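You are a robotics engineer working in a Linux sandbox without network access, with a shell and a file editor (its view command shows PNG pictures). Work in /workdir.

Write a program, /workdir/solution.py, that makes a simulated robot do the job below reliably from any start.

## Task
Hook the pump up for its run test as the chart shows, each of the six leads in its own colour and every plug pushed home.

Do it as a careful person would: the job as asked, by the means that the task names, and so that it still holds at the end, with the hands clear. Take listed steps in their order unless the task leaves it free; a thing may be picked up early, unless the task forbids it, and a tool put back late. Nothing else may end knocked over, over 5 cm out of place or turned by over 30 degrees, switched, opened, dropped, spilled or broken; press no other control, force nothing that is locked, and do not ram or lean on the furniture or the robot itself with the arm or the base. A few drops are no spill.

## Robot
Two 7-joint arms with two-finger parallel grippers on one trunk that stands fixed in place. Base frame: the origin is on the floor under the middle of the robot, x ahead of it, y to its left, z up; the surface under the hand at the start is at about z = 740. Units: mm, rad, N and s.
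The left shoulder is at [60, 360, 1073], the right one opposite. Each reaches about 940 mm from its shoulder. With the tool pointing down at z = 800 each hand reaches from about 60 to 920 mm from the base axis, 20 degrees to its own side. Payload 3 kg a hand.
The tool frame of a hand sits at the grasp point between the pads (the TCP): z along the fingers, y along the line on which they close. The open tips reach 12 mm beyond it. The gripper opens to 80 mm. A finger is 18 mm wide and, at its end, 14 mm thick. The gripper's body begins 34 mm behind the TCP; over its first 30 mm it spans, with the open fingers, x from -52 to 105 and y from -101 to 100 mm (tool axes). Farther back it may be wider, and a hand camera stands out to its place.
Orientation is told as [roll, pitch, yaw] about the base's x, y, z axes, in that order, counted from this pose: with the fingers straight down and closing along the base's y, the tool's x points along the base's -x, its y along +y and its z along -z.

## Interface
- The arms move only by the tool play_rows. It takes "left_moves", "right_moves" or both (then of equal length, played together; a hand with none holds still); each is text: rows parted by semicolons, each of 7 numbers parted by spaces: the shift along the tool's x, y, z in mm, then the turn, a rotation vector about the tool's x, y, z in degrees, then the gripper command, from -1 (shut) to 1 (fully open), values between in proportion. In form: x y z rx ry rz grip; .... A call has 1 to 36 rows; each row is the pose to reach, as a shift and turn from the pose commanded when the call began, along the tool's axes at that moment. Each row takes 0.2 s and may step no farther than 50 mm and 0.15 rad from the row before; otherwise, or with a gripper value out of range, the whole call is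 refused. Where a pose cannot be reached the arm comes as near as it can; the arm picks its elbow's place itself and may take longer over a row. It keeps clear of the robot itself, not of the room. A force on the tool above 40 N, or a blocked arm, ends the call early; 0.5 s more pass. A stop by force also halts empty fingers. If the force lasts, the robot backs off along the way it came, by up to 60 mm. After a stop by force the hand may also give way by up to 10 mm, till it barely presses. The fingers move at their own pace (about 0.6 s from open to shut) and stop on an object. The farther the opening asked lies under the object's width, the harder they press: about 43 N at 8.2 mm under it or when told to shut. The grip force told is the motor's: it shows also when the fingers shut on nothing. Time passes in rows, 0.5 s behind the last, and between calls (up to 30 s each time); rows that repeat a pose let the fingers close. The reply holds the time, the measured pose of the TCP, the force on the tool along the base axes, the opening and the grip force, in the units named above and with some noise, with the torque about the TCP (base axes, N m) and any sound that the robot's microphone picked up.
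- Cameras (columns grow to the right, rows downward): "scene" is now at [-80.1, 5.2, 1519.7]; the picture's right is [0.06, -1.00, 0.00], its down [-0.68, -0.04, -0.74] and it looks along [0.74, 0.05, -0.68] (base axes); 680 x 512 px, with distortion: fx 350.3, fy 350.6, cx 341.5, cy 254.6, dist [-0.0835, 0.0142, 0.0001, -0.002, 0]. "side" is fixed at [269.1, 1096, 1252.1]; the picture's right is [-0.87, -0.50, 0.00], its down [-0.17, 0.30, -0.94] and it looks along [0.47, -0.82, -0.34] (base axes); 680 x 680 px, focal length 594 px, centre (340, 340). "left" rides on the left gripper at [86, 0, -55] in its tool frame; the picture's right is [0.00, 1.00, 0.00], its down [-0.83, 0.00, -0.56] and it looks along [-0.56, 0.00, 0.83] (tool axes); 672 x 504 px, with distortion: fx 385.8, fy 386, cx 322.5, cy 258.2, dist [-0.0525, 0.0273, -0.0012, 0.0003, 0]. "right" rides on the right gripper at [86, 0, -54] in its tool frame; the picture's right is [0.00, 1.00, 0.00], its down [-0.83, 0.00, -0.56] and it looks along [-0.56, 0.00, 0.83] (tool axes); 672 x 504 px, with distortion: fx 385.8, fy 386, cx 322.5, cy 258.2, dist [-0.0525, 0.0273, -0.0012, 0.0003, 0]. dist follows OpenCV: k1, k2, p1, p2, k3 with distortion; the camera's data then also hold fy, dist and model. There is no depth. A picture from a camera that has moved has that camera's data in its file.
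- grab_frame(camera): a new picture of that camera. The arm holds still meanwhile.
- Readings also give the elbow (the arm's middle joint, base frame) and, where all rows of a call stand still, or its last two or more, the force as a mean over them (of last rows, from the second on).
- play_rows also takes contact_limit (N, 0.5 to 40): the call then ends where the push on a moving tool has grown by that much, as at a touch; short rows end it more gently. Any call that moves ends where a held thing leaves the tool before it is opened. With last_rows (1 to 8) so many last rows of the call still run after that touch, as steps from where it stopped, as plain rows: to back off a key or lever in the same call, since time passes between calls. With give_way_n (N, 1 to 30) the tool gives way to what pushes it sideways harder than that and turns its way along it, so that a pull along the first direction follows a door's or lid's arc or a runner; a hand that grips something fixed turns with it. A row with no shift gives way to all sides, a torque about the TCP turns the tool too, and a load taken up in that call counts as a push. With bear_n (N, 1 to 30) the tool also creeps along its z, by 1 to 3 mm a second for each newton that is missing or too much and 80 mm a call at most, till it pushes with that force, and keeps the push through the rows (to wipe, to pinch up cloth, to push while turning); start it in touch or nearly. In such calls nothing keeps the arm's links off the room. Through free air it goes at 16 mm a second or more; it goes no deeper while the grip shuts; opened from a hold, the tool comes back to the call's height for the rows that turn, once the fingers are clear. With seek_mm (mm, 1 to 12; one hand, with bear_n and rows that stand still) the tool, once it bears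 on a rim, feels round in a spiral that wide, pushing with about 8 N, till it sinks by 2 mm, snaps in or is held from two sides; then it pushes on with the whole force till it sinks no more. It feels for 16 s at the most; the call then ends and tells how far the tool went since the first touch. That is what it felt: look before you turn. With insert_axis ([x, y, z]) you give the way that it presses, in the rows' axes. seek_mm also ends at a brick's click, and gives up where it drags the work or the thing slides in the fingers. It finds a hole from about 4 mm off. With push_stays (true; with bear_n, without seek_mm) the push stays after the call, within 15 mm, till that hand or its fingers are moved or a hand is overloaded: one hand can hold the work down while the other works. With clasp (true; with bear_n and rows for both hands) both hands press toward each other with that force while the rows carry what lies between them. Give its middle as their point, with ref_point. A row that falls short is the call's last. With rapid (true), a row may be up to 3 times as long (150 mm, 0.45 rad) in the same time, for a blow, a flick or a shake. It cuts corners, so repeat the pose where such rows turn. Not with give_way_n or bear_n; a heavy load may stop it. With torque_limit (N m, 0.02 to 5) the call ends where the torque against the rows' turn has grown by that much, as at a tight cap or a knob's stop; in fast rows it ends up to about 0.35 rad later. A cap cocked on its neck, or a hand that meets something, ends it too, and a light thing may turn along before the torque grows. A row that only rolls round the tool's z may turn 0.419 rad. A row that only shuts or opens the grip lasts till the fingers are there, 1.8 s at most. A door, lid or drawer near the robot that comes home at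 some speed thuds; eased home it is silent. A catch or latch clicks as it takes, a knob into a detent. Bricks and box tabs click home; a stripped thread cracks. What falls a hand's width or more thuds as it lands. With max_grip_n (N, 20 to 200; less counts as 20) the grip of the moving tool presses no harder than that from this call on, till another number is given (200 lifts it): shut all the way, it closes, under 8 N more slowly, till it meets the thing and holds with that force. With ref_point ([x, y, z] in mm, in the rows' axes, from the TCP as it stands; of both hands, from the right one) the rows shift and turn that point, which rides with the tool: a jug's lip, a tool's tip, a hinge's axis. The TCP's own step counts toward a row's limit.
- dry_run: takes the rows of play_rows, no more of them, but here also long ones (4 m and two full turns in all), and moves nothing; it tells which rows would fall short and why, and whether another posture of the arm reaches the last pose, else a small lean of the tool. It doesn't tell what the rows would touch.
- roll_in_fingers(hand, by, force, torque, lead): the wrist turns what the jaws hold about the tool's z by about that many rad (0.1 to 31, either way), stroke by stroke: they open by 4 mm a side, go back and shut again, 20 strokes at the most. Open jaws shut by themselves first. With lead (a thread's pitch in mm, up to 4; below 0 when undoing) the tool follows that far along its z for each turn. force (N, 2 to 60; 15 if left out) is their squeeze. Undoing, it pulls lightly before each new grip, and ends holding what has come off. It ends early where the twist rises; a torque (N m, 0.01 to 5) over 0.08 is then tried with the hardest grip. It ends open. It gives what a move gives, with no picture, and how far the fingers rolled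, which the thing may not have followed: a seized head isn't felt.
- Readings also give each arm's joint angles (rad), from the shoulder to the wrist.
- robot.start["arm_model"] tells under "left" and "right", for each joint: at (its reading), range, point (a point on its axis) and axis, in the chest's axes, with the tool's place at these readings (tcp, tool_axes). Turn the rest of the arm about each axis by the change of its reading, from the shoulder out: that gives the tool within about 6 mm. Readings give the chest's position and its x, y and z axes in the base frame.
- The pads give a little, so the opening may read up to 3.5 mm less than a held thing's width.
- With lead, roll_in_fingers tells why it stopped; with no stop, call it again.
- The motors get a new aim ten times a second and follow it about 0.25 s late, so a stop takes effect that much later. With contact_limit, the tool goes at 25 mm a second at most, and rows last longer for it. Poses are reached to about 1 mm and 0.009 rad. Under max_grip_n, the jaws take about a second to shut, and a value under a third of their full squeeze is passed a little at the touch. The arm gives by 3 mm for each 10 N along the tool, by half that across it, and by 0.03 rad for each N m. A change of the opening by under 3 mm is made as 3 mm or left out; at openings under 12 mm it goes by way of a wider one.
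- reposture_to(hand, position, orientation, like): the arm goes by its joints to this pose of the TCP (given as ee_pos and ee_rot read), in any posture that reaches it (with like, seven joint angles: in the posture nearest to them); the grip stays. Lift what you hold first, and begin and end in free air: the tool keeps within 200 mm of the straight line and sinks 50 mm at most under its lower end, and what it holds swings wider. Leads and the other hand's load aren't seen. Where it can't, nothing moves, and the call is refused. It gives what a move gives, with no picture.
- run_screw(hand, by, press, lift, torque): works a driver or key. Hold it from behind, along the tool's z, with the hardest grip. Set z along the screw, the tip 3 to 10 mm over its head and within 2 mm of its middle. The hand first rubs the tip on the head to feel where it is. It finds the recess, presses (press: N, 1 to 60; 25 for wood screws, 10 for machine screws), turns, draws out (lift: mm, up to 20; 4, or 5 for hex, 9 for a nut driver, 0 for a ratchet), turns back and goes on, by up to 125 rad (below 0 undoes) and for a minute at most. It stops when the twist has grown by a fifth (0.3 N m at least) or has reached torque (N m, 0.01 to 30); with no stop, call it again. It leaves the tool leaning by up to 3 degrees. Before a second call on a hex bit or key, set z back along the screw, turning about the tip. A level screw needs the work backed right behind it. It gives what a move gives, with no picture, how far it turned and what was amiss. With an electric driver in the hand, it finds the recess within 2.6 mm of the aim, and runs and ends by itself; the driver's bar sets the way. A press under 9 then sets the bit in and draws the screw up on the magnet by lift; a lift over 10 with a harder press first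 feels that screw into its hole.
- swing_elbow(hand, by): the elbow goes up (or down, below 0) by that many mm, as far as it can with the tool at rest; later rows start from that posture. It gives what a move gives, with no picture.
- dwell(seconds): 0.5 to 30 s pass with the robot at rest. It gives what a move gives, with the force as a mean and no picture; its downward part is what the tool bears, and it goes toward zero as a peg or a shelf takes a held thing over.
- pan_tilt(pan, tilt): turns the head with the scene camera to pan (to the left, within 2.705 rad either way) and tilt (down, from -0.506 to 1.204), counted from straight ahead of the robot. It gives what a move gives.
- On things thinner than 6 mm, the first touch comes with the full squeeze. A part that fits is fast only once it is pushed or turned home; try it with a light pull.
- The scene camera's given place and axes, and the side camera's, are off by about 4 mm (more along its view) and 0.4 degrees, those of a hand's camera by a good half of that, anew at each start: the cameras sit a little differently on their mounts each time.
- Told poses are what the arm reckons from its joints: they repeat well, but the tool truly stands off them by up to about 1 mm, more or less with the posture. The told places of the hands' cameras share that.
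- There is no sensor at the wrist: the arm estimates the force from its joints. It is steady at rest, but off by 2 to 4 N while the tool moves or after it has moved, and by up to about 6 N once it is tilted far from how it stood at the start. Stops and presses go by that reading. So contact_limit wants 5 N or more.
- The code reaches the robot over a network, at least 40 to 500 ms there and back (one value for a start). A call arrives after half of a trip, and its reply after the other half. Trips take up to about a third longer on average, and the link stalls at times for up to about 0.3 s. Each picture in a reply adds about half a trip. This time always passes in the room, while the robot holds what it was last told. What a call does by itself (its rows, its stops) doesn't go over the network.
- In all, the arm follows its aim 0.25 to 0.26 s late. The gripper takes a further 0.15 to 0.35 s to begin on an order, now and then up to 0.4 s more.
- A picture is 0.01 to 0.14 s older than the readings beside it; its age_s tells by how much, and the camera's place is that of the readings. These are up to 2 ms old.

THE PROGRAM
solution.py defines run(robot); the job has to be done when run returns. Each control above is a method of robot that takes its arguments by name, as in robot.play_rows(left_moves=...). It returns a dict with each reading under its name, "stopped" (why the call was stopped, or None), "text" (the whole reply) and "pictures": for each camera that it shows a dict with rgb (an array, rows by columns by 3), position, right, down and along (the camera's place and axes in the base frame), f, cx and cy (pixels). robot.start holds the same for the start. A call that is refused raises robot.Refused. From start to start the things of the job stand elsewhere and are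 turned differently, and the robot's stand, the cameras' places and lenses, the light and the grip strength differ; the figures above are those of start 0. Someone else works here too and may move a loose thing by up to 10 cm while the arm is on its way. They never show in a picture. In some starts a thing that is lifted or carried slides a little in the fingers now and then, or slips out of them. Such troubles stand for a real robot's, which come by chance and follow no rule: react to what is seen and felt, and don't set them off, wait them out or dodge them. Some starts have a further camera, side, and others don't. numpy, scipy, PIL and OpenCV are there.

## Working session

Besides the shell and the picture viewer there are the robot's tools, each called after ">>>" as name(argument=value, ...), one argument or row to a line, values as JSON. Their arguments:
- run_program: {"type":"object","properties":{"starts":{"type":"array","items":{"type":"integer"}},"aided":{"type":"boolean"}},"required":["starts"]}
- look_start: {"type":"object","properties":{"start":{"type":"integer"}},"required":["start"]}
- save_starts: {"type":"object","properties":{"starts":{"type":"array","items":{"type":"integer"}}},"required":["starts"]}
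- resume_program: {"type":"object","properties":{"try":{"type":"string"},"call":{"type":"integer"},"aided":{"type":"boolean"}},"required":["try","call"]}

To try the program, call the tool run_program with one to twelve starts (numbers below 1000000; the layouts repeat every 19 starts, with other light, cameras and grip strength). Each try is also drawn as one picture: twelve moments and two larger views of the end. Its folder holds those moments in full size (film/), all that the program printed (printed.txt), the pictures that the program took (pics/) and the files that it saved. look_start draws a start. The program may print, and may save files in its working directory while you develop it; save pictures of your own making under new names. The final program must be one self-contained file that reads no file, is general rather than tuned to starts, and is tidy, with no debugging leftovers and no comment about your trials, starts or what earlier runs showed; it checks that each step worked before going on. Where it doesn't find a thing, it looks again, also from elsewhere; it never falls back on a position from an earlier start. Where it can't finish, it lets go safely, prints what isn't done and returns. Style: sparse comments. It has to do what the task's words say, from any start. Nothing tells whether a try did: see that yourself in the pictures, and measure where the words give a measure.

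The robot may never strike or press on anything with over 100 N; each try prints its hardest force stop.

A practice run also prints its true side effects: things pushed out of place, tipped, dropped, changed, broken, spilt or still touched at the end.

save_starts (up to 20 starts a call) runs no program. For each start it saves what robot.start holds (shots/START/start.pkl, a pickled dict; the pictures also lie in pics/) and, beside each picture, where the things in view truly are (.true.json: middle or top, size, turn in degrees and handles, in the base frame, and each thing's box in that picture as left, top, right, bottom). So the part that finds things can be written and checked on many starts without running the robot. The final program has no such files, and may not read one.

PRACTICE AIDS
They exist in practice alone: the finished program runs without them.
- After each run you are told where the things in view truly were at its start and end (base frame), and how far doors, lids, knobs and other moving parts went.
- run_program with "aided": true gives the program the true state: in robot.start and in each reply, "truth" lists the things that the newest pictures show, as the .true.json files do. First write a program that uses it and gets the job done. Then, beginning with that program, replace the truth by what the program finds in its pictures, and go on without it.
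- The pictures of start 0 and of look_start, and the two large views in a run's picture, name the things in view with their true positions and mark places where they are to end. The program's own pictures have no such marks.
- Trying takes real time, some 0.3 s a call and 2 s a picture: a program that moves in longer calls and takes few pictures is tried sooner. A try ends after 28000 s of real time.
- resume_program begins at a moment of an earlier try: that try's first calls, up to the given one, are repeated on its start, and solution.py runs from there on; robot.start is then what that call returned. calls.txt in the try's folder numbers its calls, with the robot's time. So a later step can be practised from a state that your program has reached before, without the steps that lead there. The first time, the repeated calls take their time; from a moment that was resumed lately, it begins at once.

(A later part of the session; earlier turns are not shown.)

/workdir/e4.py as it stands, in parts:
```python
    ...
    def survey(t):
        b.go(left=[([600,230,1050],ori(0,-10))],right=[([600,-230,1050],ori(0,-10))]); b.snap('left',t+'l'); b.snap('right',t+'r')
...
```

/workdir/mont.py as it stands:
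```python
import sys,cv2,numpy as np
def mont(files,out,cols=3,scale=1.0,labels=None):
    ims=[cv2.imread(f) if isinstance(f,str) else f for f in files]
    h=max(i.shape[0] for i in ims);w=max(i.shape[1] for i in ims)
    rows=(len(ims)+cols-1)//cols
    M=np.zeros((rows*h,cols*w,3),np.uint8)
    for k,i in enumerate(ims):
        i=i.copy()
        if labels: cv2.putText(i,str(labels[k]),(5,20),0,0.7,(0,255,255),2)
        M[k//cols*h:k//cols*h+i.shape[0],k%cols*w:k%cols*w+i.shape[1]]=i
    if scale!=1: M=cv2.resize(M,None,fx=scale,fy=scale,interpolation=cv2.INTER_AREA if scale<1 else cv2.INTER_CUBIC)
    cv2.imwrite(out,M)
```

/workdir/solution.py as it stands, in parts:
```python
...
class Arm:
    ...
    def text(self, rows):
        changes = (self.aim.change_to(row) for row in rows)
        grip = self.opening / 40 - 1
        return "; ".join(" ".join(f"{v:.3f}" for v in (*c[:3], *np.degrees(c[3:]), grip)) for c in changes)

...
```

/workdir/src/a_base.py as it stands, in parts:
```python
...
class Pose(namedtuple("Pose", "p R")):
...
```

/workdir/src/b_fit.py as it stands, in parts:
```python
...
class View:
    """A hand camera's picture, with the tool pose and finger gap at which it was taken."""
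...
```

>>> run_program(
  starts=[0,1,2,3,4,5,6,7,8,9,10,11],
  aided=true,
)

```text
start 0: the program ran to its end; ended at 5 s after 5 calls; force stops 0; side effects: none; picture: runs/007_start0/film.png
truly, at the start (base frame, mm): red test lead middle [734.0, -70.0, 744.0]; red test plug middle [754.0, 209.0, 746.0], turned -1.0 degrees; red test plug middle [714.0, -348.0, 746.0], turned 175.0 degrees; blue test lead middle [750.0, 48.0, 743.0]; blue test plug middle [731.0, 326.0, 746.0], turned 2.0 degrees; blue test plug middle [771.0, -230.0, 746.0], turned -177.0 degrees; green test lead middle [619.0, 114.0, 743.0]; green test plug middle [620.0, 394.0, 746.0], turned 0.0 degrees; green test plug middle [619.0, -165.0, 746.0], turned 180.0 degrees; yellow test lead middle [588.0, -33.0, 743.0]; yellow test plug middle [572.0, 246.0, 746.0], turned 3.0 degrees; yellow test plug middle [604.0, -312.0, 746.0], turned -177.0 degrees; white test lead middle [712.0, 120.0, 743.0]; white test plug middle [749.0, 397.0, 746.0], turned -7.0 degrees; white test plug middle [674.0, -156.0, 746.0], turned 172.0 degrees; black test lead middle [677.0, 24.0, 744.0]
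truly, at the end (base frame, mm): red test lead middle [734.0, -70.0, 744.0]; red test plug middle [754.0, 209.0, 746.0], turned -1.0 degrees; red test plug middle [714.0, -348.0, 746.0], turned 175.0 degrees; blue test lead middle [750.0, 48.0, 743.0]; blue test plug middle [731.0, 326.0, 746.0], turned 2.0 degrees; blue test plug middle [771.0, -230.0, 746.0], turned -177.0 degrees; green test lead middle [619.0, 114.0, 743.0]; green test plug middle [620.0, 394.0, 746.0], turned 0.0 degrees; green test plug middle [619.0, -165.0, 746.0], turned 180.0 degrees; yellow test lead middle [588.0, -33.0, 743.0]; yellow test plug middle [572.0, 246.0, 746.0], turned 3.0 degrees; yellow test plug middle [604.0, -312.0, 746.0], turned -177.0 degrees; white test lead middle [712.0, 120.0, 743.0]; white test plug middle [749.0, 397.0, 746.0], turned -7.0 degrees; white test plug middle [674.0, -156.0, 746.0], turned 172.0 degrees; black test lead middle [677.0, 24.0, 744.0]
True [-1.85  1.64  4.08]
True [ 2.2  -0.23 -3.28]
[784.74832393   1.15585574 739.86113099] 0.9055944055944056
left -22 True
right -22 True
None
real 4.190200328826904

start 1: the program ran to its end; ended at 2 s after 5 calls; force stops 0; side effects: none; picture: runs/007_start1/film.png
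truly, at the start (base frame, mm): red test lead middle [743.0, -106.0, 744.0]; red test plug middle [713.0, 166.0, 746.0], turned 22.0 degrees; red test plug middle [724.0, -384.0, 746.0], turned 176.0 degrees; blue test lead middle [760.0, 151.0, 743.0]; blue test plug middle [786.0, 429.0, 746.0], turned -5.0 degrees; blue test plug middle [723.0, -125.0, 746.0], turned 167.0 degrees; green test lead middle [614.0, 45.0, 743.0]; green test plug middle [615.0, 324.0, 746.0], turned 0.0 degrees; green test plug middle [615.0, -235.0, 746.0], turned -180.0 degrees; yellow test lead middle [589.0, -59.0, 743.0]; yellow test plug middle [574.0, 220.0, 746.0], turned 3.0 degrees; yellow test plug middle [604.0, -338.0, 746.0], turned -177.0 degrees; white test lead middle [695.0, 29.0, 744.0]; white test plug middle [691.0, 307.0, 746.0], turned 3.0 degrees; white test plug middle [715.0, -248.0, 746.0], turned -178.0 degrees; black test lead middle [702.0, -28.0, 743.0]
truly, at the end (base frame, mm): red test lead middle [743.0, -106.0, 744.0]; red test plug middle [713.0, 166.0, 746.0], turned 22.0 degrees; red test plug middle [724.0, -384.0, 746.0], turned 176.0 degrees; blue test lead middle [760.0, 151.0, 743.0]; blue test plug middle [786.0, 429.0, 746.0], turned -5.0 degrees; blue test plug middle [723.0, -125.0, 746.0], turned 167.0 degrees; green test lead middle [614.0, 45.0, 743.0]; green test plug middle [615.0, 324.0, 746.0], turned 0.0 degrees; green test plug middle [615.0, -235.0, 746.0], turned -180.0 degrees; yellow test lead middle [589.0, -59.0, 743.0]; yellow test plug middle [574.0, 220.0, 746.0], turned 3.0 degrees; yellow test plug middle [604.0, -338.0, 746.0], turned -177.0 degrees; white test lead middle [695.0, 29.0, 744.0]; white test plug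 middle [691.0, 307.0, 746.0], turned 3.0 degrees; white test plug middle [715.0, -248.0, 746.0], turned -178.0 degrees; black test lead middle [702.0, -28.0, 743.0]
True [-2.93  1.4   0.99]
True [ 0.27  2.3  -4.8 ]
[784.19309053  -1.89695847 738.43571812] 0.8904593639575972
left -22 True
right -22 True
None
real 2.907123565673828

start 2: the program crashed; ended at 0 s after 1 calls; force stops 0; side effects: none; picture: runs/007_start2/film.png
truly, at the start (base frame, mm): red test lead middle [724.0, -25.0, 743.0]; red test plug middle [695.0, 251.0, 746.0], turned 1.0 degrees; red test plug middle [751.0, -302.0, 746.0], turned -174.0 degrees; blue test lead middle [695.0, -59.0, 745.0]; blue test plug middle [770.0, 208.0, 746.0], turned -24.0 degrees; blue test plug middle [675.0, -337.0, 746.0], turned -177.0 degrees; green test lead middle [612.0, 73.0, 743.0]; green test plug middle [615.0, 353.0, 746.0], turned -1.0 degrees; green test plug middle [609.0, -206.0, 746.0], turned 179.0 degrees; yellow test lead middle [581.0, -5.0, 743.0]; yellow test plug middle [578.0, 275.0, 746.0], turned 1.0 degrees; yellow test plug middle [585.0, -284.0, 746.0], turned -179.0 degrees; white test lead middle [738.0, 119.0, 743.0]; white test plug middle [717.0, 398.0, 746.0], turned 4.0 degrees; white test plug middle [758.0, -159.0, 746.0], turned -176.0 degrees; black test lead middle [662.0, -74.0, 744.0]
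truly, at the end (base frame, mm): red test lead middle [724.0, -25.0, 743.0]; red test plug middle [695.0, 251.0, 746.0], turned 1.0 degrees; red test plug middle [751.0, -302.0, 746.0], turned -174.0 degrees; blue test lead middle [695.0, -59.0, 745.0]; blue test plug middle [770.0, 208.0, 746.0], turned -24.0 degrees; blue test plug middle [675.0, -337.0, 746.0], turned -177.0 degrees; green test lead middle [612.0, 73.0, 743.0]; green test plug middle [615.0, 353.0, 746.0], turned -1.0 degrees; green test plug middle [609.0, -206.0, 746.0], turned 179.0 degrees; yellow test lead middle [581.0, -5.0, 743.0]; yellow test plug middle [578.0, 275.0, 746.0], turned 1.0 degrees; yellow test plug middle [585.0, -284.0, 746.0], turned -179.0 degrees; white test lead middle [738.0, 119.0, 743.0]; white test plug middle [717.0, 398.0, 746.0], turned 4.0 degrees; white test plug middle [758.0, -159.0, 746.0], turned -176.0 degrees; black test lead middle [662.0, -74.0, 744.0]
True [-1.55  0.68  0.71]
True [ 0.93  3.11 -2.04]
[7.83717787e+02 8.90890783e-02 7.40595069e+02] 0.8252788104089219
Traceback (most recent call last):
  File "solution.py", line 440, in run
    ok=a.reaches(pose); print(a.name,p,ok)
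  File "solution.py", line 377, in reaches
    reply = self.arms.robot.dry_run(**{f"{self.name}_moves": self.text(way)})
Refused: 1.002 is not a number from -1 to 1

start 3: the program ran to its end; ended at 3 s after 5 calls; force stops 0; side effects: none; picture: runs/007_start3/film.png
truly, at the start (base frame, mm): red test lead middle [746.0, -151.0, 743.0]; red test plug middle [763.0, 128.0, 746.0], turned -6.0 degrees; red test plug middle [733.0, -430.0, 746.0], turned 177.0 degrees; blue test lead middle [753.0, 128.0, 743.0]; blue test plug middle [723.0, 405.0, 746.0], turned 5.0 degrees; blue test plug middle [768.0, -148.0, 746.0], turned 168.0 degrees; green test lead middle [584.0, 42.0, 743.0]; green test plug middle [570.0, 321.0, 746.0], turned 5.0 degrees; green test plug middle [593.0, -237.0, 746.0], turned 179.0 degrees; yellow test lead middle [572.0, -57.0, 743.0]; yellow test plug middle [556.0, 222.0, 746.0], turned 8.0 degrees; yellow test plug middle [578.0, -336.0, 746.0], turned -179.0 degrees; white test lead middle [662.0, 43.0, 744.0]; white test plug middle [666.0, 323.0, 746.0], turned 0.0 degrees; white test plug middle [616.0, -229.0, 746.0], turned 158.0 degrees; black test lead middle [661.0, -106.0, 743.0]
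truly, at the end (base frame, mm): red test lead middle [746.0, -151.0, 743.0]; red test plug middle [763.0, 128.0, 746.0], turned -6.0 degrees; red test plug middle [733.0, -430.0, 746.0], turned 177.0 degrees; blue test lead middle [753.0, 128.0, 743.0]; blue test plug middle [723.0, 405.0, 746.0], turned 5.0 degrees; blue test plug middle [768.0, -148.0, 746.0], turned 168.0 degrees; green test lead middle [584.0, 42.0, 743.0]; green test plug middle [570.0, 321.0, 746.0], turned 5.0 degrees; green test plug middle [593.0, -237.0, 746.0], turned 179.0 degrees; yellow test lead middle [572.0, -57.0, 743.0]; yellow test plug middle [556.0, 222.0, 746.0], turned 8.0 degrees; yellow test plug middle [578.0, -336.0, 746.0], turned -179.0 degrees; white test lead middle [662.0, 43.0, 744.0]; white test plug middle [666.0, 323.0, 746.0], turned 0.0 degrees; white test plug middle [616.0, -229.0, 746.0], turned 158.0 degrees; black test lead middle [661.0, -106.0, 743.0]
True [-1.31 -2.92 -4.14]
True [ 0.71 -0.33 -2.55]
[ 7.83043426e+02 -2.12053411e-02  7.38789565e+02] 0.6350148367952523
left -22 True
right -22 True
None
real 2.918987989425659

start 4: the program ran to its end; ended at 3 s after 5 calls; force stops 0; side effects: none; picture: runs/007_start4/film.png
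truly, at the start (base frame, mm): red test lead middle [757.0, -118.0, 743.0]; red test plug middle [737.0, 161.0, 746.0], turned 6.0 degrees; red test plug middle [770.0, -397.0, 746.0], turned -177.0 degrees; blue test lead middle [727.0, 97.0, 743.0]; blue test plug middle [730.0, 375.0, 746.0], turned -1.0 degrees; blue test plug middle [724.0, -181.0, 746.0], turned -177.0 degrees; green test lead middle [589.0, 57.0, 743.0]; green test plug middle [579.0, 335.0, 746.0], turned 2.0 degrees; green test plug middle [599.0, -222.0, 746.0], turned -179.0 degrees; yellow test lead middle [594.0, -158.0, 733.0]; yellow test plug middle [526.0, 7.0, 607.0], turned 14.0 degrees; yellow test plug middle [672.0, -415.0, 746.0], turned -171.0 degrees; white test lead middle [718.0, 162.0, 744.0]; white test plug middle [697.0, 440.0, 746.0], turned 3.0 degrees; white test plug middle [734.0, -112.0, 746.0], turned 171.0 degrees; black test lead middle [645.0, -46.0, 743.0]
truly, at the end (base frame, mm): red test lead middle [757.0, -118.0, 743.0]; red test plug middle [737.0, 161.0, 746.0], turned 6.0 degrees; red test plug middle [770.0, -397.0, 746.0], turned -177.0 degrees; blue test lead middle [727.0, 97.0, 743.0]; blue test plug middle [730.0, 375.0, 746.0], turned -1.0 degrees; blue test plug middle [724.0, -181.0, 746.0], turned -177.0 degrees; green test lead middle [589.0, 57.0, 743.0]; green test plug middle [579.0, 335.0, 746.0], turned 2.0 degrees; green test plug middle [599.0, -222.0, 746.0], turned -179.0 degrees; yellow test lead middle [594.0, -158.0, 733.0]; yellow test plug middle [526.0, 7.0, 607.0], turned 14.0 degrees; yellow test plug middle [672.0, -415.0, 746.0], turned -171.0 degrees; white test lead middle [718.0, 162.0, 744.0]; white test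 plug middle [697.0, 440.0, 746.0], turned 3.0 degrees; white test plug middle [734.0, -112.0, 746.0], turned 171.0 degrees; black test lead middle [645.0, -46.0, 743.0]
True [ 0.56  0.72 -4.42]
True [1.34 3.18 0.36]
[785.90327974  -1.7527328  739.51416314] 0.9424460431654677
left -22 True
right -22 True
None
real 3.023725748062134

start 5: the program ran to its end; ended at 5 s after 5 calls; force stops 0; side effects: none; picture: runs/007_start5/film.png
truly, at the start (base frame, mm): red test lead middle [769.0, -76.0, 744.0]; red test plug middle [778.0, 203.0, 747.0], turned -1.0 degrees; red test plug middle [767.0, -356.0, 746.0], turned 180.0 degrees; blue test lead middle [761.0, 153.0, 744.0]; blue test plug middle [762.0, 432.0, 746.0], turned 0.0 degrees; blue test plug middle [760.0, -125.0, 746.0], turned -176.0 degrees; green test lead middle [594.0, 24.0, 743.0]; green test plug middle [577.0, 303.0, 746.0], turned 6.0 degrees; green test plug middle [610.0, -255.0, 746.0], turned -177.0 degrees; yellow test lead middle [581.0, -80.0, 743.0]; yellow test plug middle [564.0, 199.0, 746.0], turned 9.0 degrees; yellow test plug middle [588.0, -359.0, 746.0], turned -179.0 degrees; white test lead middle [735.0, 15.0, 744.0]; white test plug middle [751.0, 294.0, 746.0], turned 1.0 degrees; white test plug middle [711.0, -263.0, 746.0], turned 178.0 degrees; black test lead middle [721.0, 23.0, 743.0]
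truly, at the end (base frame, mm): red test lead middle [769.0, -76.0, 744.0]; red test plug middle [778.0, 203.0, 747.0], turned -1.0 degrees; red test plug middle [767.0, -356.0, 746.0], turned 180.0 degrees; blue test lead middle [761.0, 153.0, 744.0]; blue test plug middle [762.0, 432.0, 746.0], turned 0.0 degrees; blue test plug middle [760.0, -125.0, 746.0], turned -176.0 degrees; green test lead middle [594.0, 24.0, 743.0]; green test plug middle [577.0, 303.0, 746.0], turned 6.0 degrees; green test plug middle [610.0, -255.0, 746.0], turned -177.0 degrees; yellow test lead middle [581.0, -80.0, 743.0]; yellow test plug middle [564.0, 199.0, 746.0], turned 9.0 degrees; yellow test plug middle [588.0, -359.0, 746.0], turned -179.0 degrees; white test lead middle [735.0, 15.0, 744.0]; white test plug middle [751.0, 294.0, 746.0], turned 1.0 degrees; white test plug middle [711.0, -263.0, 746.0], turned 178.0 degrees; black test lead middle [721.0, 23.0, 743.0]
True [-0.16 -0.13 -1.95]
True [-1.43  0.77 -0.8 ]
[785.91225589  -2.15546214 739.45846383] 0.9469964664310954
left -22 True
right -22 True
None
real 3.905636787414551

start 6: the program crashed; ended at 1 s after 1 calls; force stops 0; side effects: none; picture: runs/007_start6/film.png
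truly, at the start (base frame, mm): red test lead middle [703.0, -3.0, 743.0]; red test plug middle [687.0, 275.0, 746.0], turned 9.0 degrees; red test plug middle [717.0, -282.0, 746.0], turned -177.0 degrees; blue test lead middle [713.0, 177.0, 743.0]; blue test plug middle [681.0, 455.0, 746.0], turned 7.0 degrees; blue test plug middle [740.0, -101.0, 747.0], turned -176.0 degrees; green test lead middle [593.0, 117.0, 743.0]; green test plug middle [579.0, 397.0, 746.0], turned 4.0 degrees; green test plug middle [608.0, -162.0, 746.0], turned -177.0 degrees; yellow test lead middle [570.0, 29.0, 743.0]; yellow test plug middle [571.0, 309.0, 746.0], turned 2.0 degrees; yellow test plug middle [565.0, -250.0, 746.0], turned 179.0 degrees; white test lead middle [707.0, 80.0, 744.0]; white test plug middle [665.0, 356.0, 746.0], turned 7.0 degrees; white test plug middle [742.0, -197.0, 746.0], turned -172.0 degrees; black test lead middle [747.0, -20.0, 743.0]
truly, at the end (base frame, mm): red test lead middle [703.0, -3.0, 743.0]; red test plug middle [687.0, 275.0, 746.0], turned 9.0 degrees; red test plug middle [717.0, -282.0, 746.0], turned -177.0 degrees; blue test lead middle [713.0, 177.0, 743.0]; blue test plug middle [681.0, 455.0, 746.0], turned 7.0 degrees; blue test plug middle [740.0, -101.0, 747.0], turned -176.0 degrees; green test lead middle [593.0, 117.0, 743.0]; green test plug middle [579.0, 397.0, 746.0], turned 4.0 degrees; green test plug middle [608.0, -162.0, 746.0], turned -177.0 degrees; yellow test lead middle [570.0, 29.0, 743.0]; yellow test plug middle [571.0, 309.0, 746.0], turned 2.0 degrees; yellow test plug middle [565.0, -250.0, 746.0], turned 179.0 degrees; white test lead middle [707.0, 80.0, 744.0]; white test plug middle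 [665.0, 356.0, 746.0], turned 7.0 degrees; white test plug middle [742.0, -197.0, 746.0], turned -172.0 degrees; black test lead middle [747.0, -20.0, 743.0]
True [-1.57 -2.13 -3.51]
True [ 0.86  1.38 -0.85]
[786.73429471  49.05083018 740.2242513 ] 0.819078947368421
Traceback (most recent call last):
  File "solution.py", line 440, in run
    ok=a.reaches(pose); print(a.name,p,ok)
  File "solution.py", line 377, in reaches
    reply = self.arms.robot.dry_run(**{f"{self.name}_moves": self.text(way)})
Refused: 1.002 is not a number from -1 to 1

start 7: the program ran to its end; ended at 4 s after 5 calls; force stops 0; side effects: none; picture: runs/007_start7/film.png
truly, at the start (base frame, mm): red test lead middle [768.0, 2.0, 744.0]; red test plug middle [755.0, 280.0, 746.0], turned 2.0 degrees; red test plug middle [775.0, -278.0, 746.0], turned -179.0 degrees; blue test lead middle [764.0, 83.0, 743.0]; blue test plug middle [785.0, 362.0, 746.0], turned -5.0 degrees; blue test plug middle [763.0, -195.0, 746.0], turned -175.0 degrees; green test lead middle [606.0, 55.0, 743.0]; green test plug middle [613.0, 335.0, 746.0], turned -1.0 degrees; green test plug middle [600.0, -224.0, 746.0], turned 179.0 degrees; yellow test lead middle [580.0, -16.0, 743.0]; yellow test plug middle [574.0, 264.0, 746.0], turned 1.0 degrees; yellow test plug middle [586.0, -295.0, 746.0], turned -179.0 degrees; white test lead middle [737.0, -74.0, 743.0]; white test plug middle [745.0, 206.0, 746.0], turned -2.0 degrees; white test plug middle [729.0, -354.0, 746.0], turned 180.0 degrees; black test lead middle [655.0, -65.0, 743.0]
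truly, at the end (base frame, mm): red test lead middle [768.0, 2.0, 744.0]; red test plug middle [755.0, 280.0, 746.0], turned 2.0 degrees; red test plug middle [775.0, -278.0, 746.0], turned -179.0 degrees; blue test lead middle [764.0, 83.0, 743.0]; blue test plug middle [785.0, 362.0, 746.0], turned -5.0 degrees; blue test plug middle [763.0, -195.0, 746.0], turned -175.0 degrees; green test lead middle [606.0, 55.0, 743.0]; green test plug middle [613.0, 335.0, 746.0], turned -1.0 degrees; green test plug middle [600.0, -224.0, 746.0], turned 179.0 degrees; yellow test lead middle [580.0, -16.0, 743.0]; yellow test plug middle [574.0, 264.0, 746.0], turned 1.0 degrees; yellow test plug middle [586.0, -295.0, 746.0], turned -179.0 degrees; white test lead middle [737.0, -74.0, 743.0]; white test plug middle [745.0, 206.0, 746.0], turned -2.0 degrees; white test plug middle [729.0, -354.0, 746.0], turned 180.0 degrees; black test lead middle [655.0, -65.0, 743.0]
True [ 2.07  1.52 -0.99]
True [ 1.56 -1.56  0.58]
[786.9877065   -1.13904845 740.37345235] 0.9848024316109423
left -22 True
right -22 True
None
real 3.8529932498931885

start 8: the program ran to its end; ended at 3 s after 5 calls; force stops 0; side effects: none; picture: runs/007_start8/film.png
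truly, at the start (base frame, mm): red test lead middle [692.0, -83.0, 743.0]; red test plug middle [692.0, 197.0, 746.0], turned 0.0 degrees; red test plug middle [693.0, -362.0, 746.0], turned -180.0 degrees; blue test lead middle [725.0, 186.0, 744.0]; blue test plug middle [759.0, 462.0, 746.0], turned -4.0 degrees; blue test plug middle [701.0, -85.0, 747.0], turned -171.0 degrees; green test lead middle [647.0, 200.0, 743.0]; green test plug middle [678.0, 478.0, 746.0], turned -6.0 degrees; green test plug middle [616.0, -77.0, 746.0], turned 174.0 degrees; yellow test lead middle [586.0, 5.0, 743.0]; yellow test plug middle [590.0, 285.0, 746.0], turned -1.0 degrees; yellow test plug middle [582.0, -274.0, 746.0], turned 179.0 degrees; white test lead middle [731.0, 43.0, 744.0]; white test plug middle [733.0, 319.0, 746.0], turned -6.0 degrees; white test plug middle [712.0, -233.0, 746.0], turned -180.0 degrees; black test lead middle [645.0, -37.0, 743.0]
truly, at the end (base frame, mm): red test lead middle [692.0, -83.0, 743.0]; red test plug middle [692.0, 197.0, 746.0], turned 0.0 degrees; red test plug middle [693.0, -362.0, 746.0], turned -180.0 degrees; blue test lead middle [725.0, 186.0, 744.0]; blue test plug middle [759.0, 462.0, 746.0], turned -4.0 degrees; blue test plug middle [701.0, -85.0, 747.0], turned -171.0 degrees; green test lead middle [647.0, 200.0, 743.0]; green test plug middle [678.0, 478.0, 746.0], turned -6.0 degrees; green test plug middle [616.0, -77.0, 746.0], turned 174.0 degrees; yellow test lead middle [586.0, 5.0, 743.0]; yellow test plug middle [590.0, 285.0, 746.0], turned -1.0 degrees; yellow test plug middle [582.0, -274.0, 746.0], turned 179.0 degrees; white test lead middle [731.0, 43.0, 744.0]; white test plug middle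 [733.0, 319.0, 746.0], turned -6.0 degrees; white test plug middle [712.0, -233.0, 746.0], turned -180.0 degrees; black test lead middle [645.0, -37.0, 743.0]
True [-1.2   3.3   0.71]
True [ 3.25  0.16 -1.07]
[784.64228726  51.12003708 739.79462985] 1.0
left -22 True
right -22 True
None
real 3.1083881855010986

start 9: the program ran to its end; ended at 3 s after 5 calls; force stops 0; side effects: none; picture: runs/007_start9/film.png
truly, at the start (base frame, mm): red test lead middle [761.0, -152.0, 743.0]; red test plug middle [777.0, 127.0, 746.0], turned -2.0 degrees; red test plug middle [751.0, -431.0, 746.0], turned 178.0 degrees; blue test lead middle [762.0, 126.0, 743.0]; blue test plug middle [776.0, 405.0, 746.0], turned -3.0 degrees; blue test plug middle [750.0, -153.0, 746.0], turned 177.0 degrees; green test lead middle [569.0, 48.0, 743.0]; green test plug middle [572.0, 328.0, 746.0], turned -1.0 degrees; green test plug middle [566.0, -231.0, 746.0], turned 179.0 degrees; yellow test lead middle [582.0, -102.0, 743.0]; yellow test plug middle [591.0, 178.0, 746.0], turned -2.0 degrees; yellow test plug middle [574.0, -381.0, 746.0], turned 178.0 degrees; white test lead middle [710.0, 8.0, 744.0]; white test plug middle [688.0, 286.0, 746.0], turned 5.0 degrees; white test plug middle [738.0, -269.0, 746.0], turned -175.0 degrees; black test lead middle [709.0, -24.0, 743.0]
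truly, at the end (base frame, mm): red test lead middle [761.0, -152.0, 743.0]; red test plug middle [777.0, 127.0, 746.0], turned -2.0 degrees; red test plug middle [751.0, -431.0, 746.0], turned 178.0 degrees; blue test lead middle [762.0, 126.0, 743.0]; blue test plug middle [776.0, 405.0, 746.0], turned -3.0 degrees; blue test plug middle [750.0, -153.0, 746.0], turned 177.0 degrees; green test lead middle [569.0, 48.0, 743.0]; green test plug middle [572.0, 328.0, 746.0], turned -1.0 degrees; green test plug middle [566.0, -231.0, 746.0], turned 179.0 degrees; yellow test lead middle [582.0, -102.0, 743.0]; yellow test plug middle [591.0, 178.0, 746.0], turned -2.0 degrees; yellow test plug middle [574.0, -381.0, 746.0], turned 178.0 degrees; white test lead middle [710.0, 8.0, 744.0]; white test plug middle [688.0, 286.0, 746.0], turned 5.0 degrees; white test plug middle [738.0, -269.0, 746.0], turned -175.0 degrees; black test lead middle [709.0, -24.0, 743.0]
True [ 0.8  -0.53  4.24]
True [-0.01 -0.58  1.84]
[783.70049799  -0.78561388 741.59744524] 0.843558282208589
left -22 True
right -22 True
None
real 2.9475831985473633

start 10: the program ran to its end; ended at 3 s after 5 calls; force stops 0; side effects: none; picture: runs/007_start10/film.png
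truly, at the start (base frame, mm): red test lead middle [744.0, -126.0, 743.0]; red test plug middle [774.0, 152.0, 746.0], turned -6.0 degrees; red test plug middle [714.0, -404.0, 746.0], turned 174.0 degrees; blue test lead middle [740.0, -43.0, 746.0]; blue test plug middle [736.0, 235.0, 746.0], turned -173.0 degrees; blue test plug middle [738.0, -321.0, 746.0], turned 7.0 degrees; green test lead middle [593.0, 83.0, 743.0]; green test plug middle [580.0, 362.0, 746.0], turned 3.0 degrees; green test plug middle [608.0, -196.0, 746.0], turned -177.0 degrees; yellow test lead middle [576.0, -53.0, 743.0]; yellow test plug middle [540.0, 221.0, 746.0], turned 22.0 degrees; yellow test plug middle [576.0, -332.0, 746.0], turned 179.0 degrees; white test lead middle [718.0, 91.0, 743.0]; white test plug middle [685.0, 369.0, 746.0], turned 9.0 degrees; white test plug middle [733.0, -187.0, 747.0], turned 178.0 degrees; black test lead middle [627.0, -103.0, 743.0]
truly, at the end (base frame, mm): red test lead middle [744.0, -126.0, 743.0]; red test plug middle [774.0, 152.0, 746.0], turned -6.0 degrees; red test plug middle [714.0, -404.0, 746.0], turned 174.0 degrees; blue test lead middle [740.0, -43.0, 746.0]; blue test plug middle [736.0, 235.0, 746.0], turned -173.0 degrees; blue test plug middle [738.0, -321.0, 746.0], turned 7.0 degrees; green test lead middle [593.0, 83.0, 743.0]; green test plug middle [580.0, 362.0, 746.0], turned 3.0 degrees; green test plug middle [608.0, -196.0, 746.0], turned -177.0 degrees; yellow test lead middle [576.0, -53.0, 743.0]; yellow test plug middle [540.0, 221.0, 746.0], turned 22.0 degrees; yellow test plug middle [576.0, -332.0, 746.0], turned 179.0 degrees; white test lead middle [718.0, 91.0, 743.0]; white test plug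 middle [685.0, 369.0, 746.0], turned 9.0 degrees; white test plug middle [733.0, -187.0, 747.0], turned 178.0 degrees; black test lead middle [627.0, -103.0, 743.0]
True [-3.24  2.9   3.13]
True [-3.57 -1.34  3.33]
[ 7.85256017e+02 -1.43184750e-01  7.38689854e+02] 0.96875
left -22 True
right -22 True
None
real 2.7769384384155273

start 11: the program ran to its end; ended at 3 s after 5 calls; force stops 0; side effects: none; picture: runs/007_start11/film.png
truly, at the start (base frame, mm): red test lead middle [736.0, -68.0, 743.0]; red test plug middle [730.0, 211.0, 746.0], turned 1.0 degrees; red test plug middle [743.0, -348.0, 746.0], turned -179.0 degrees; blue test lead middle [748.0, 137.0, 743.0]; blue test plug middle [741.0, 417.0, 746.0], turned 1.0 degrees; blue test plug middle [755.0, -142.0, 746.0], turned -179.0 degrees; green test lead middle [608.0, 84.0, 743.0]; green test plug middle [602.0, 363.0, 746.0], turned 1.0 degrees; green test plug middle [614.0, -195.0, 746.0], turned -179.0 degrees; yellow test lead middle [579.0, -4.0, 743.0]; yellow test plug middle [580.0, 276.0, 746.0], turned 0.0 degrees; yellow test plug middle [578.0, -283.0, 746.0], turned 180.0 degrees; white test lead middle [681.0, 48.0, 743.0]; white test plug middle [699.0, 327.0, 746.0], turned -4.0 degrees; white test plug middle [663.0, -231.0, 746.0], turned 176.0 degrees; black test lead middle [725.0, -184.0, 744.0]
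truly, at the end (base frame, mm): red test lead middle [736.0, -68.0, 743.0]; red test plug middle [730.0, 211.0, 746.0], turned 1.0 degrees; red test plug middle [743.0, -348.0, 746.0], turned -179.0 degrees; blue test lead middle [748.0, 137.0, 743.0]; blue test plug middle [741.0, 417.0, 746.0], turned 1.0 degrees; blue test plug middle [755.0, -142.0, 746.0], turned -179.0 degrees; green test lead middle [608.0, 84.0, 743.0]; green test plug middle [602.0, 363.0, 746.0], turned 1.0 degrees; green test plug middle [614.0, -195.0, 746.0], turned -179.0 degrees; yellow test lead middle [579.0, -4.0, 743.0]; yellow test plug middle [580.0, 276.0, 746.0], turned 0.0 degrees; yellow test plug middle [578.0, -283.0, 746.0], turned 180.0 degrees; white test lead middle [681.0, 48.0, 743.0]; white test plug middle [699.0, 327.0, 746.0], turned -4.0 degrees; white test plug middle [663.0, -231.0, 746.0], turned 176.0 degrees; black test lead middle [725.0, -184.0, 744.0]
True [-1.75  3.05  2.98]
True [ 3.19  1.09 -2.63]
[785.29988059   1.32032059 741.18460391] 0.8604651162790697
left -22 True
right -22 True
None
real 3.017747402191162
```

```bash
cd /workdir; ls runs; ls -la --time-style=full-iso runs/*/printed.txt
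```

```text
002_start0
003_start0
004_start0
005_start0
006_start0
007_start0
007_start1
007_start10
007_start11
007_start2
007_start3
007_start4
007_start5
007_start6
007_start7
007_start8
007_start9
-rw-r--r-- 1 agent agent 4115 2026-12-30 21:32:44.397310069 +0000 runs/002_start0/printed.txt
-rw-r--r-- 1 agent agent 6462 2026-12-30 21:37:12.973322908 +0000 runs/003_start0/printed.txt
-rw-r--r-- 1 agent agent 1040 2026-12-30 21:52:48.878063364 +0000 runs/004_start0/printed.txt
-rw-r--r-- 1 agent agent 2470 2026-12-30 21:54:40.809983495 +0000 runs/005_start0/printed.txt
-rw-r--r-- 1 agent agent 3213 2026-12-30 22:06:52.565777755 +0000 runs/006_start0/printed.txt
-rw-r--r-- 1 agent agent  167 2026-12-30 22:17:15.510665714 +0000 runs/007_start0/printed.txt
-rw-r--r-- 1 agent agent  167 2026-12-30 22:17:29.639263667 +0000 runs/007_start1/printed.txt
-rw-r--r-- 1 agent agent  166 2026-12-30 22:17:41.658143886 +0000 runs/007_start10/printed.txt
-rw-r--r-- 1 agent agent  167 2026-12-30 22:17:28.859297995 +0000 runs/007_start11/printed.txt
-rw-r--r-- 1 agent agent  808 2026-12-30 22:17:24.147984134 +0000 runs/007_start2/printed.txt
-rw-r--r-- 1 agent agent  176 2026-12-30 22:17:42.194256165 +0000 runs/007_start3/printed.txt
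-rw-r--r-- 1 agent agent  164 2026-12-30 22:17:41.493444121 +0000 runs/007_start4/printed.txt
-rw-r--r-- 1 agent agent  167 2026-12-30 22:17:30.684058694 +0000 runs/007_start5/printed.txt
-rw-r--r-- 1 agent agent  801 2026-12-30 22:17:14.119470831 +0000 runs/007_start6/printed.txt
-rw-r--r-- 1 agent agent  168 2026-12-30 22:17:17.725616254 +0000 runs/007_start7/printed.txt
-rw-r--r-- 1 agent agent  153 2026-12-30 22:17:16.622246460 +0000 runs/007_start8/printed.txt
-rw-r--r-- 1 agent agent  167 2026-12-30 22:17:42.465554840 +0000 runs/007_start9/printed.txt
```

```bash
cd /workdir; sed -i 's|grip = self.opening / 40 - 1|grip = min(self.opening / 40 - 1, 1)|' src/c_arm.py
cat > dev.py <<'EOF'
import glob,pickle,json,sys
exec(''.join(open(f).read() for f in sorted(glob.glob('/workdir/src/[a-y]_*.py'))))
from mont import mont
def mkview(d):
    v=View.__new__(View); v.__dict__.update(d); v.rgb=d['rgb'].astype(np.float32); v.tool=Pose(*d['tool']); v.features={}; return v
def load(f):
    d=pickle.load(open(f,'rb'))
    if 'views' in d: d['views']=[mkview(x) for x in d['views']]
    if 'rig' in d: d['rig']=Pose(*d['rig'])
    return d
def bgr(a): return np.ascontiguousarray(np.clip(a,0,255).astype(np.uint8)[...,::-1])
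def upright(a): return np.ascontiguousarray(a[::-1,::-1])
EOF
python3 -c "
from dev import *
ims=[]
for i in (3,4,9):
    d=load(f'runs/007_start{i}/survey.pkl')
    ims+=[upright(bgr(v.rgb)) for v in d['views']]
mont(ims,'v/h.png',cols=2)
print(d['truth'][1] if d['truth'] else None)
"
```

```text
{'name': 'red test plug', 'centre': [777.0, 127.0, 746.0], 'size': [14.0, 12.0, 53.0], 'yaw': -2.0, 'tilt': 90, 'foot_top_z': [740.0, 752.0]}
```

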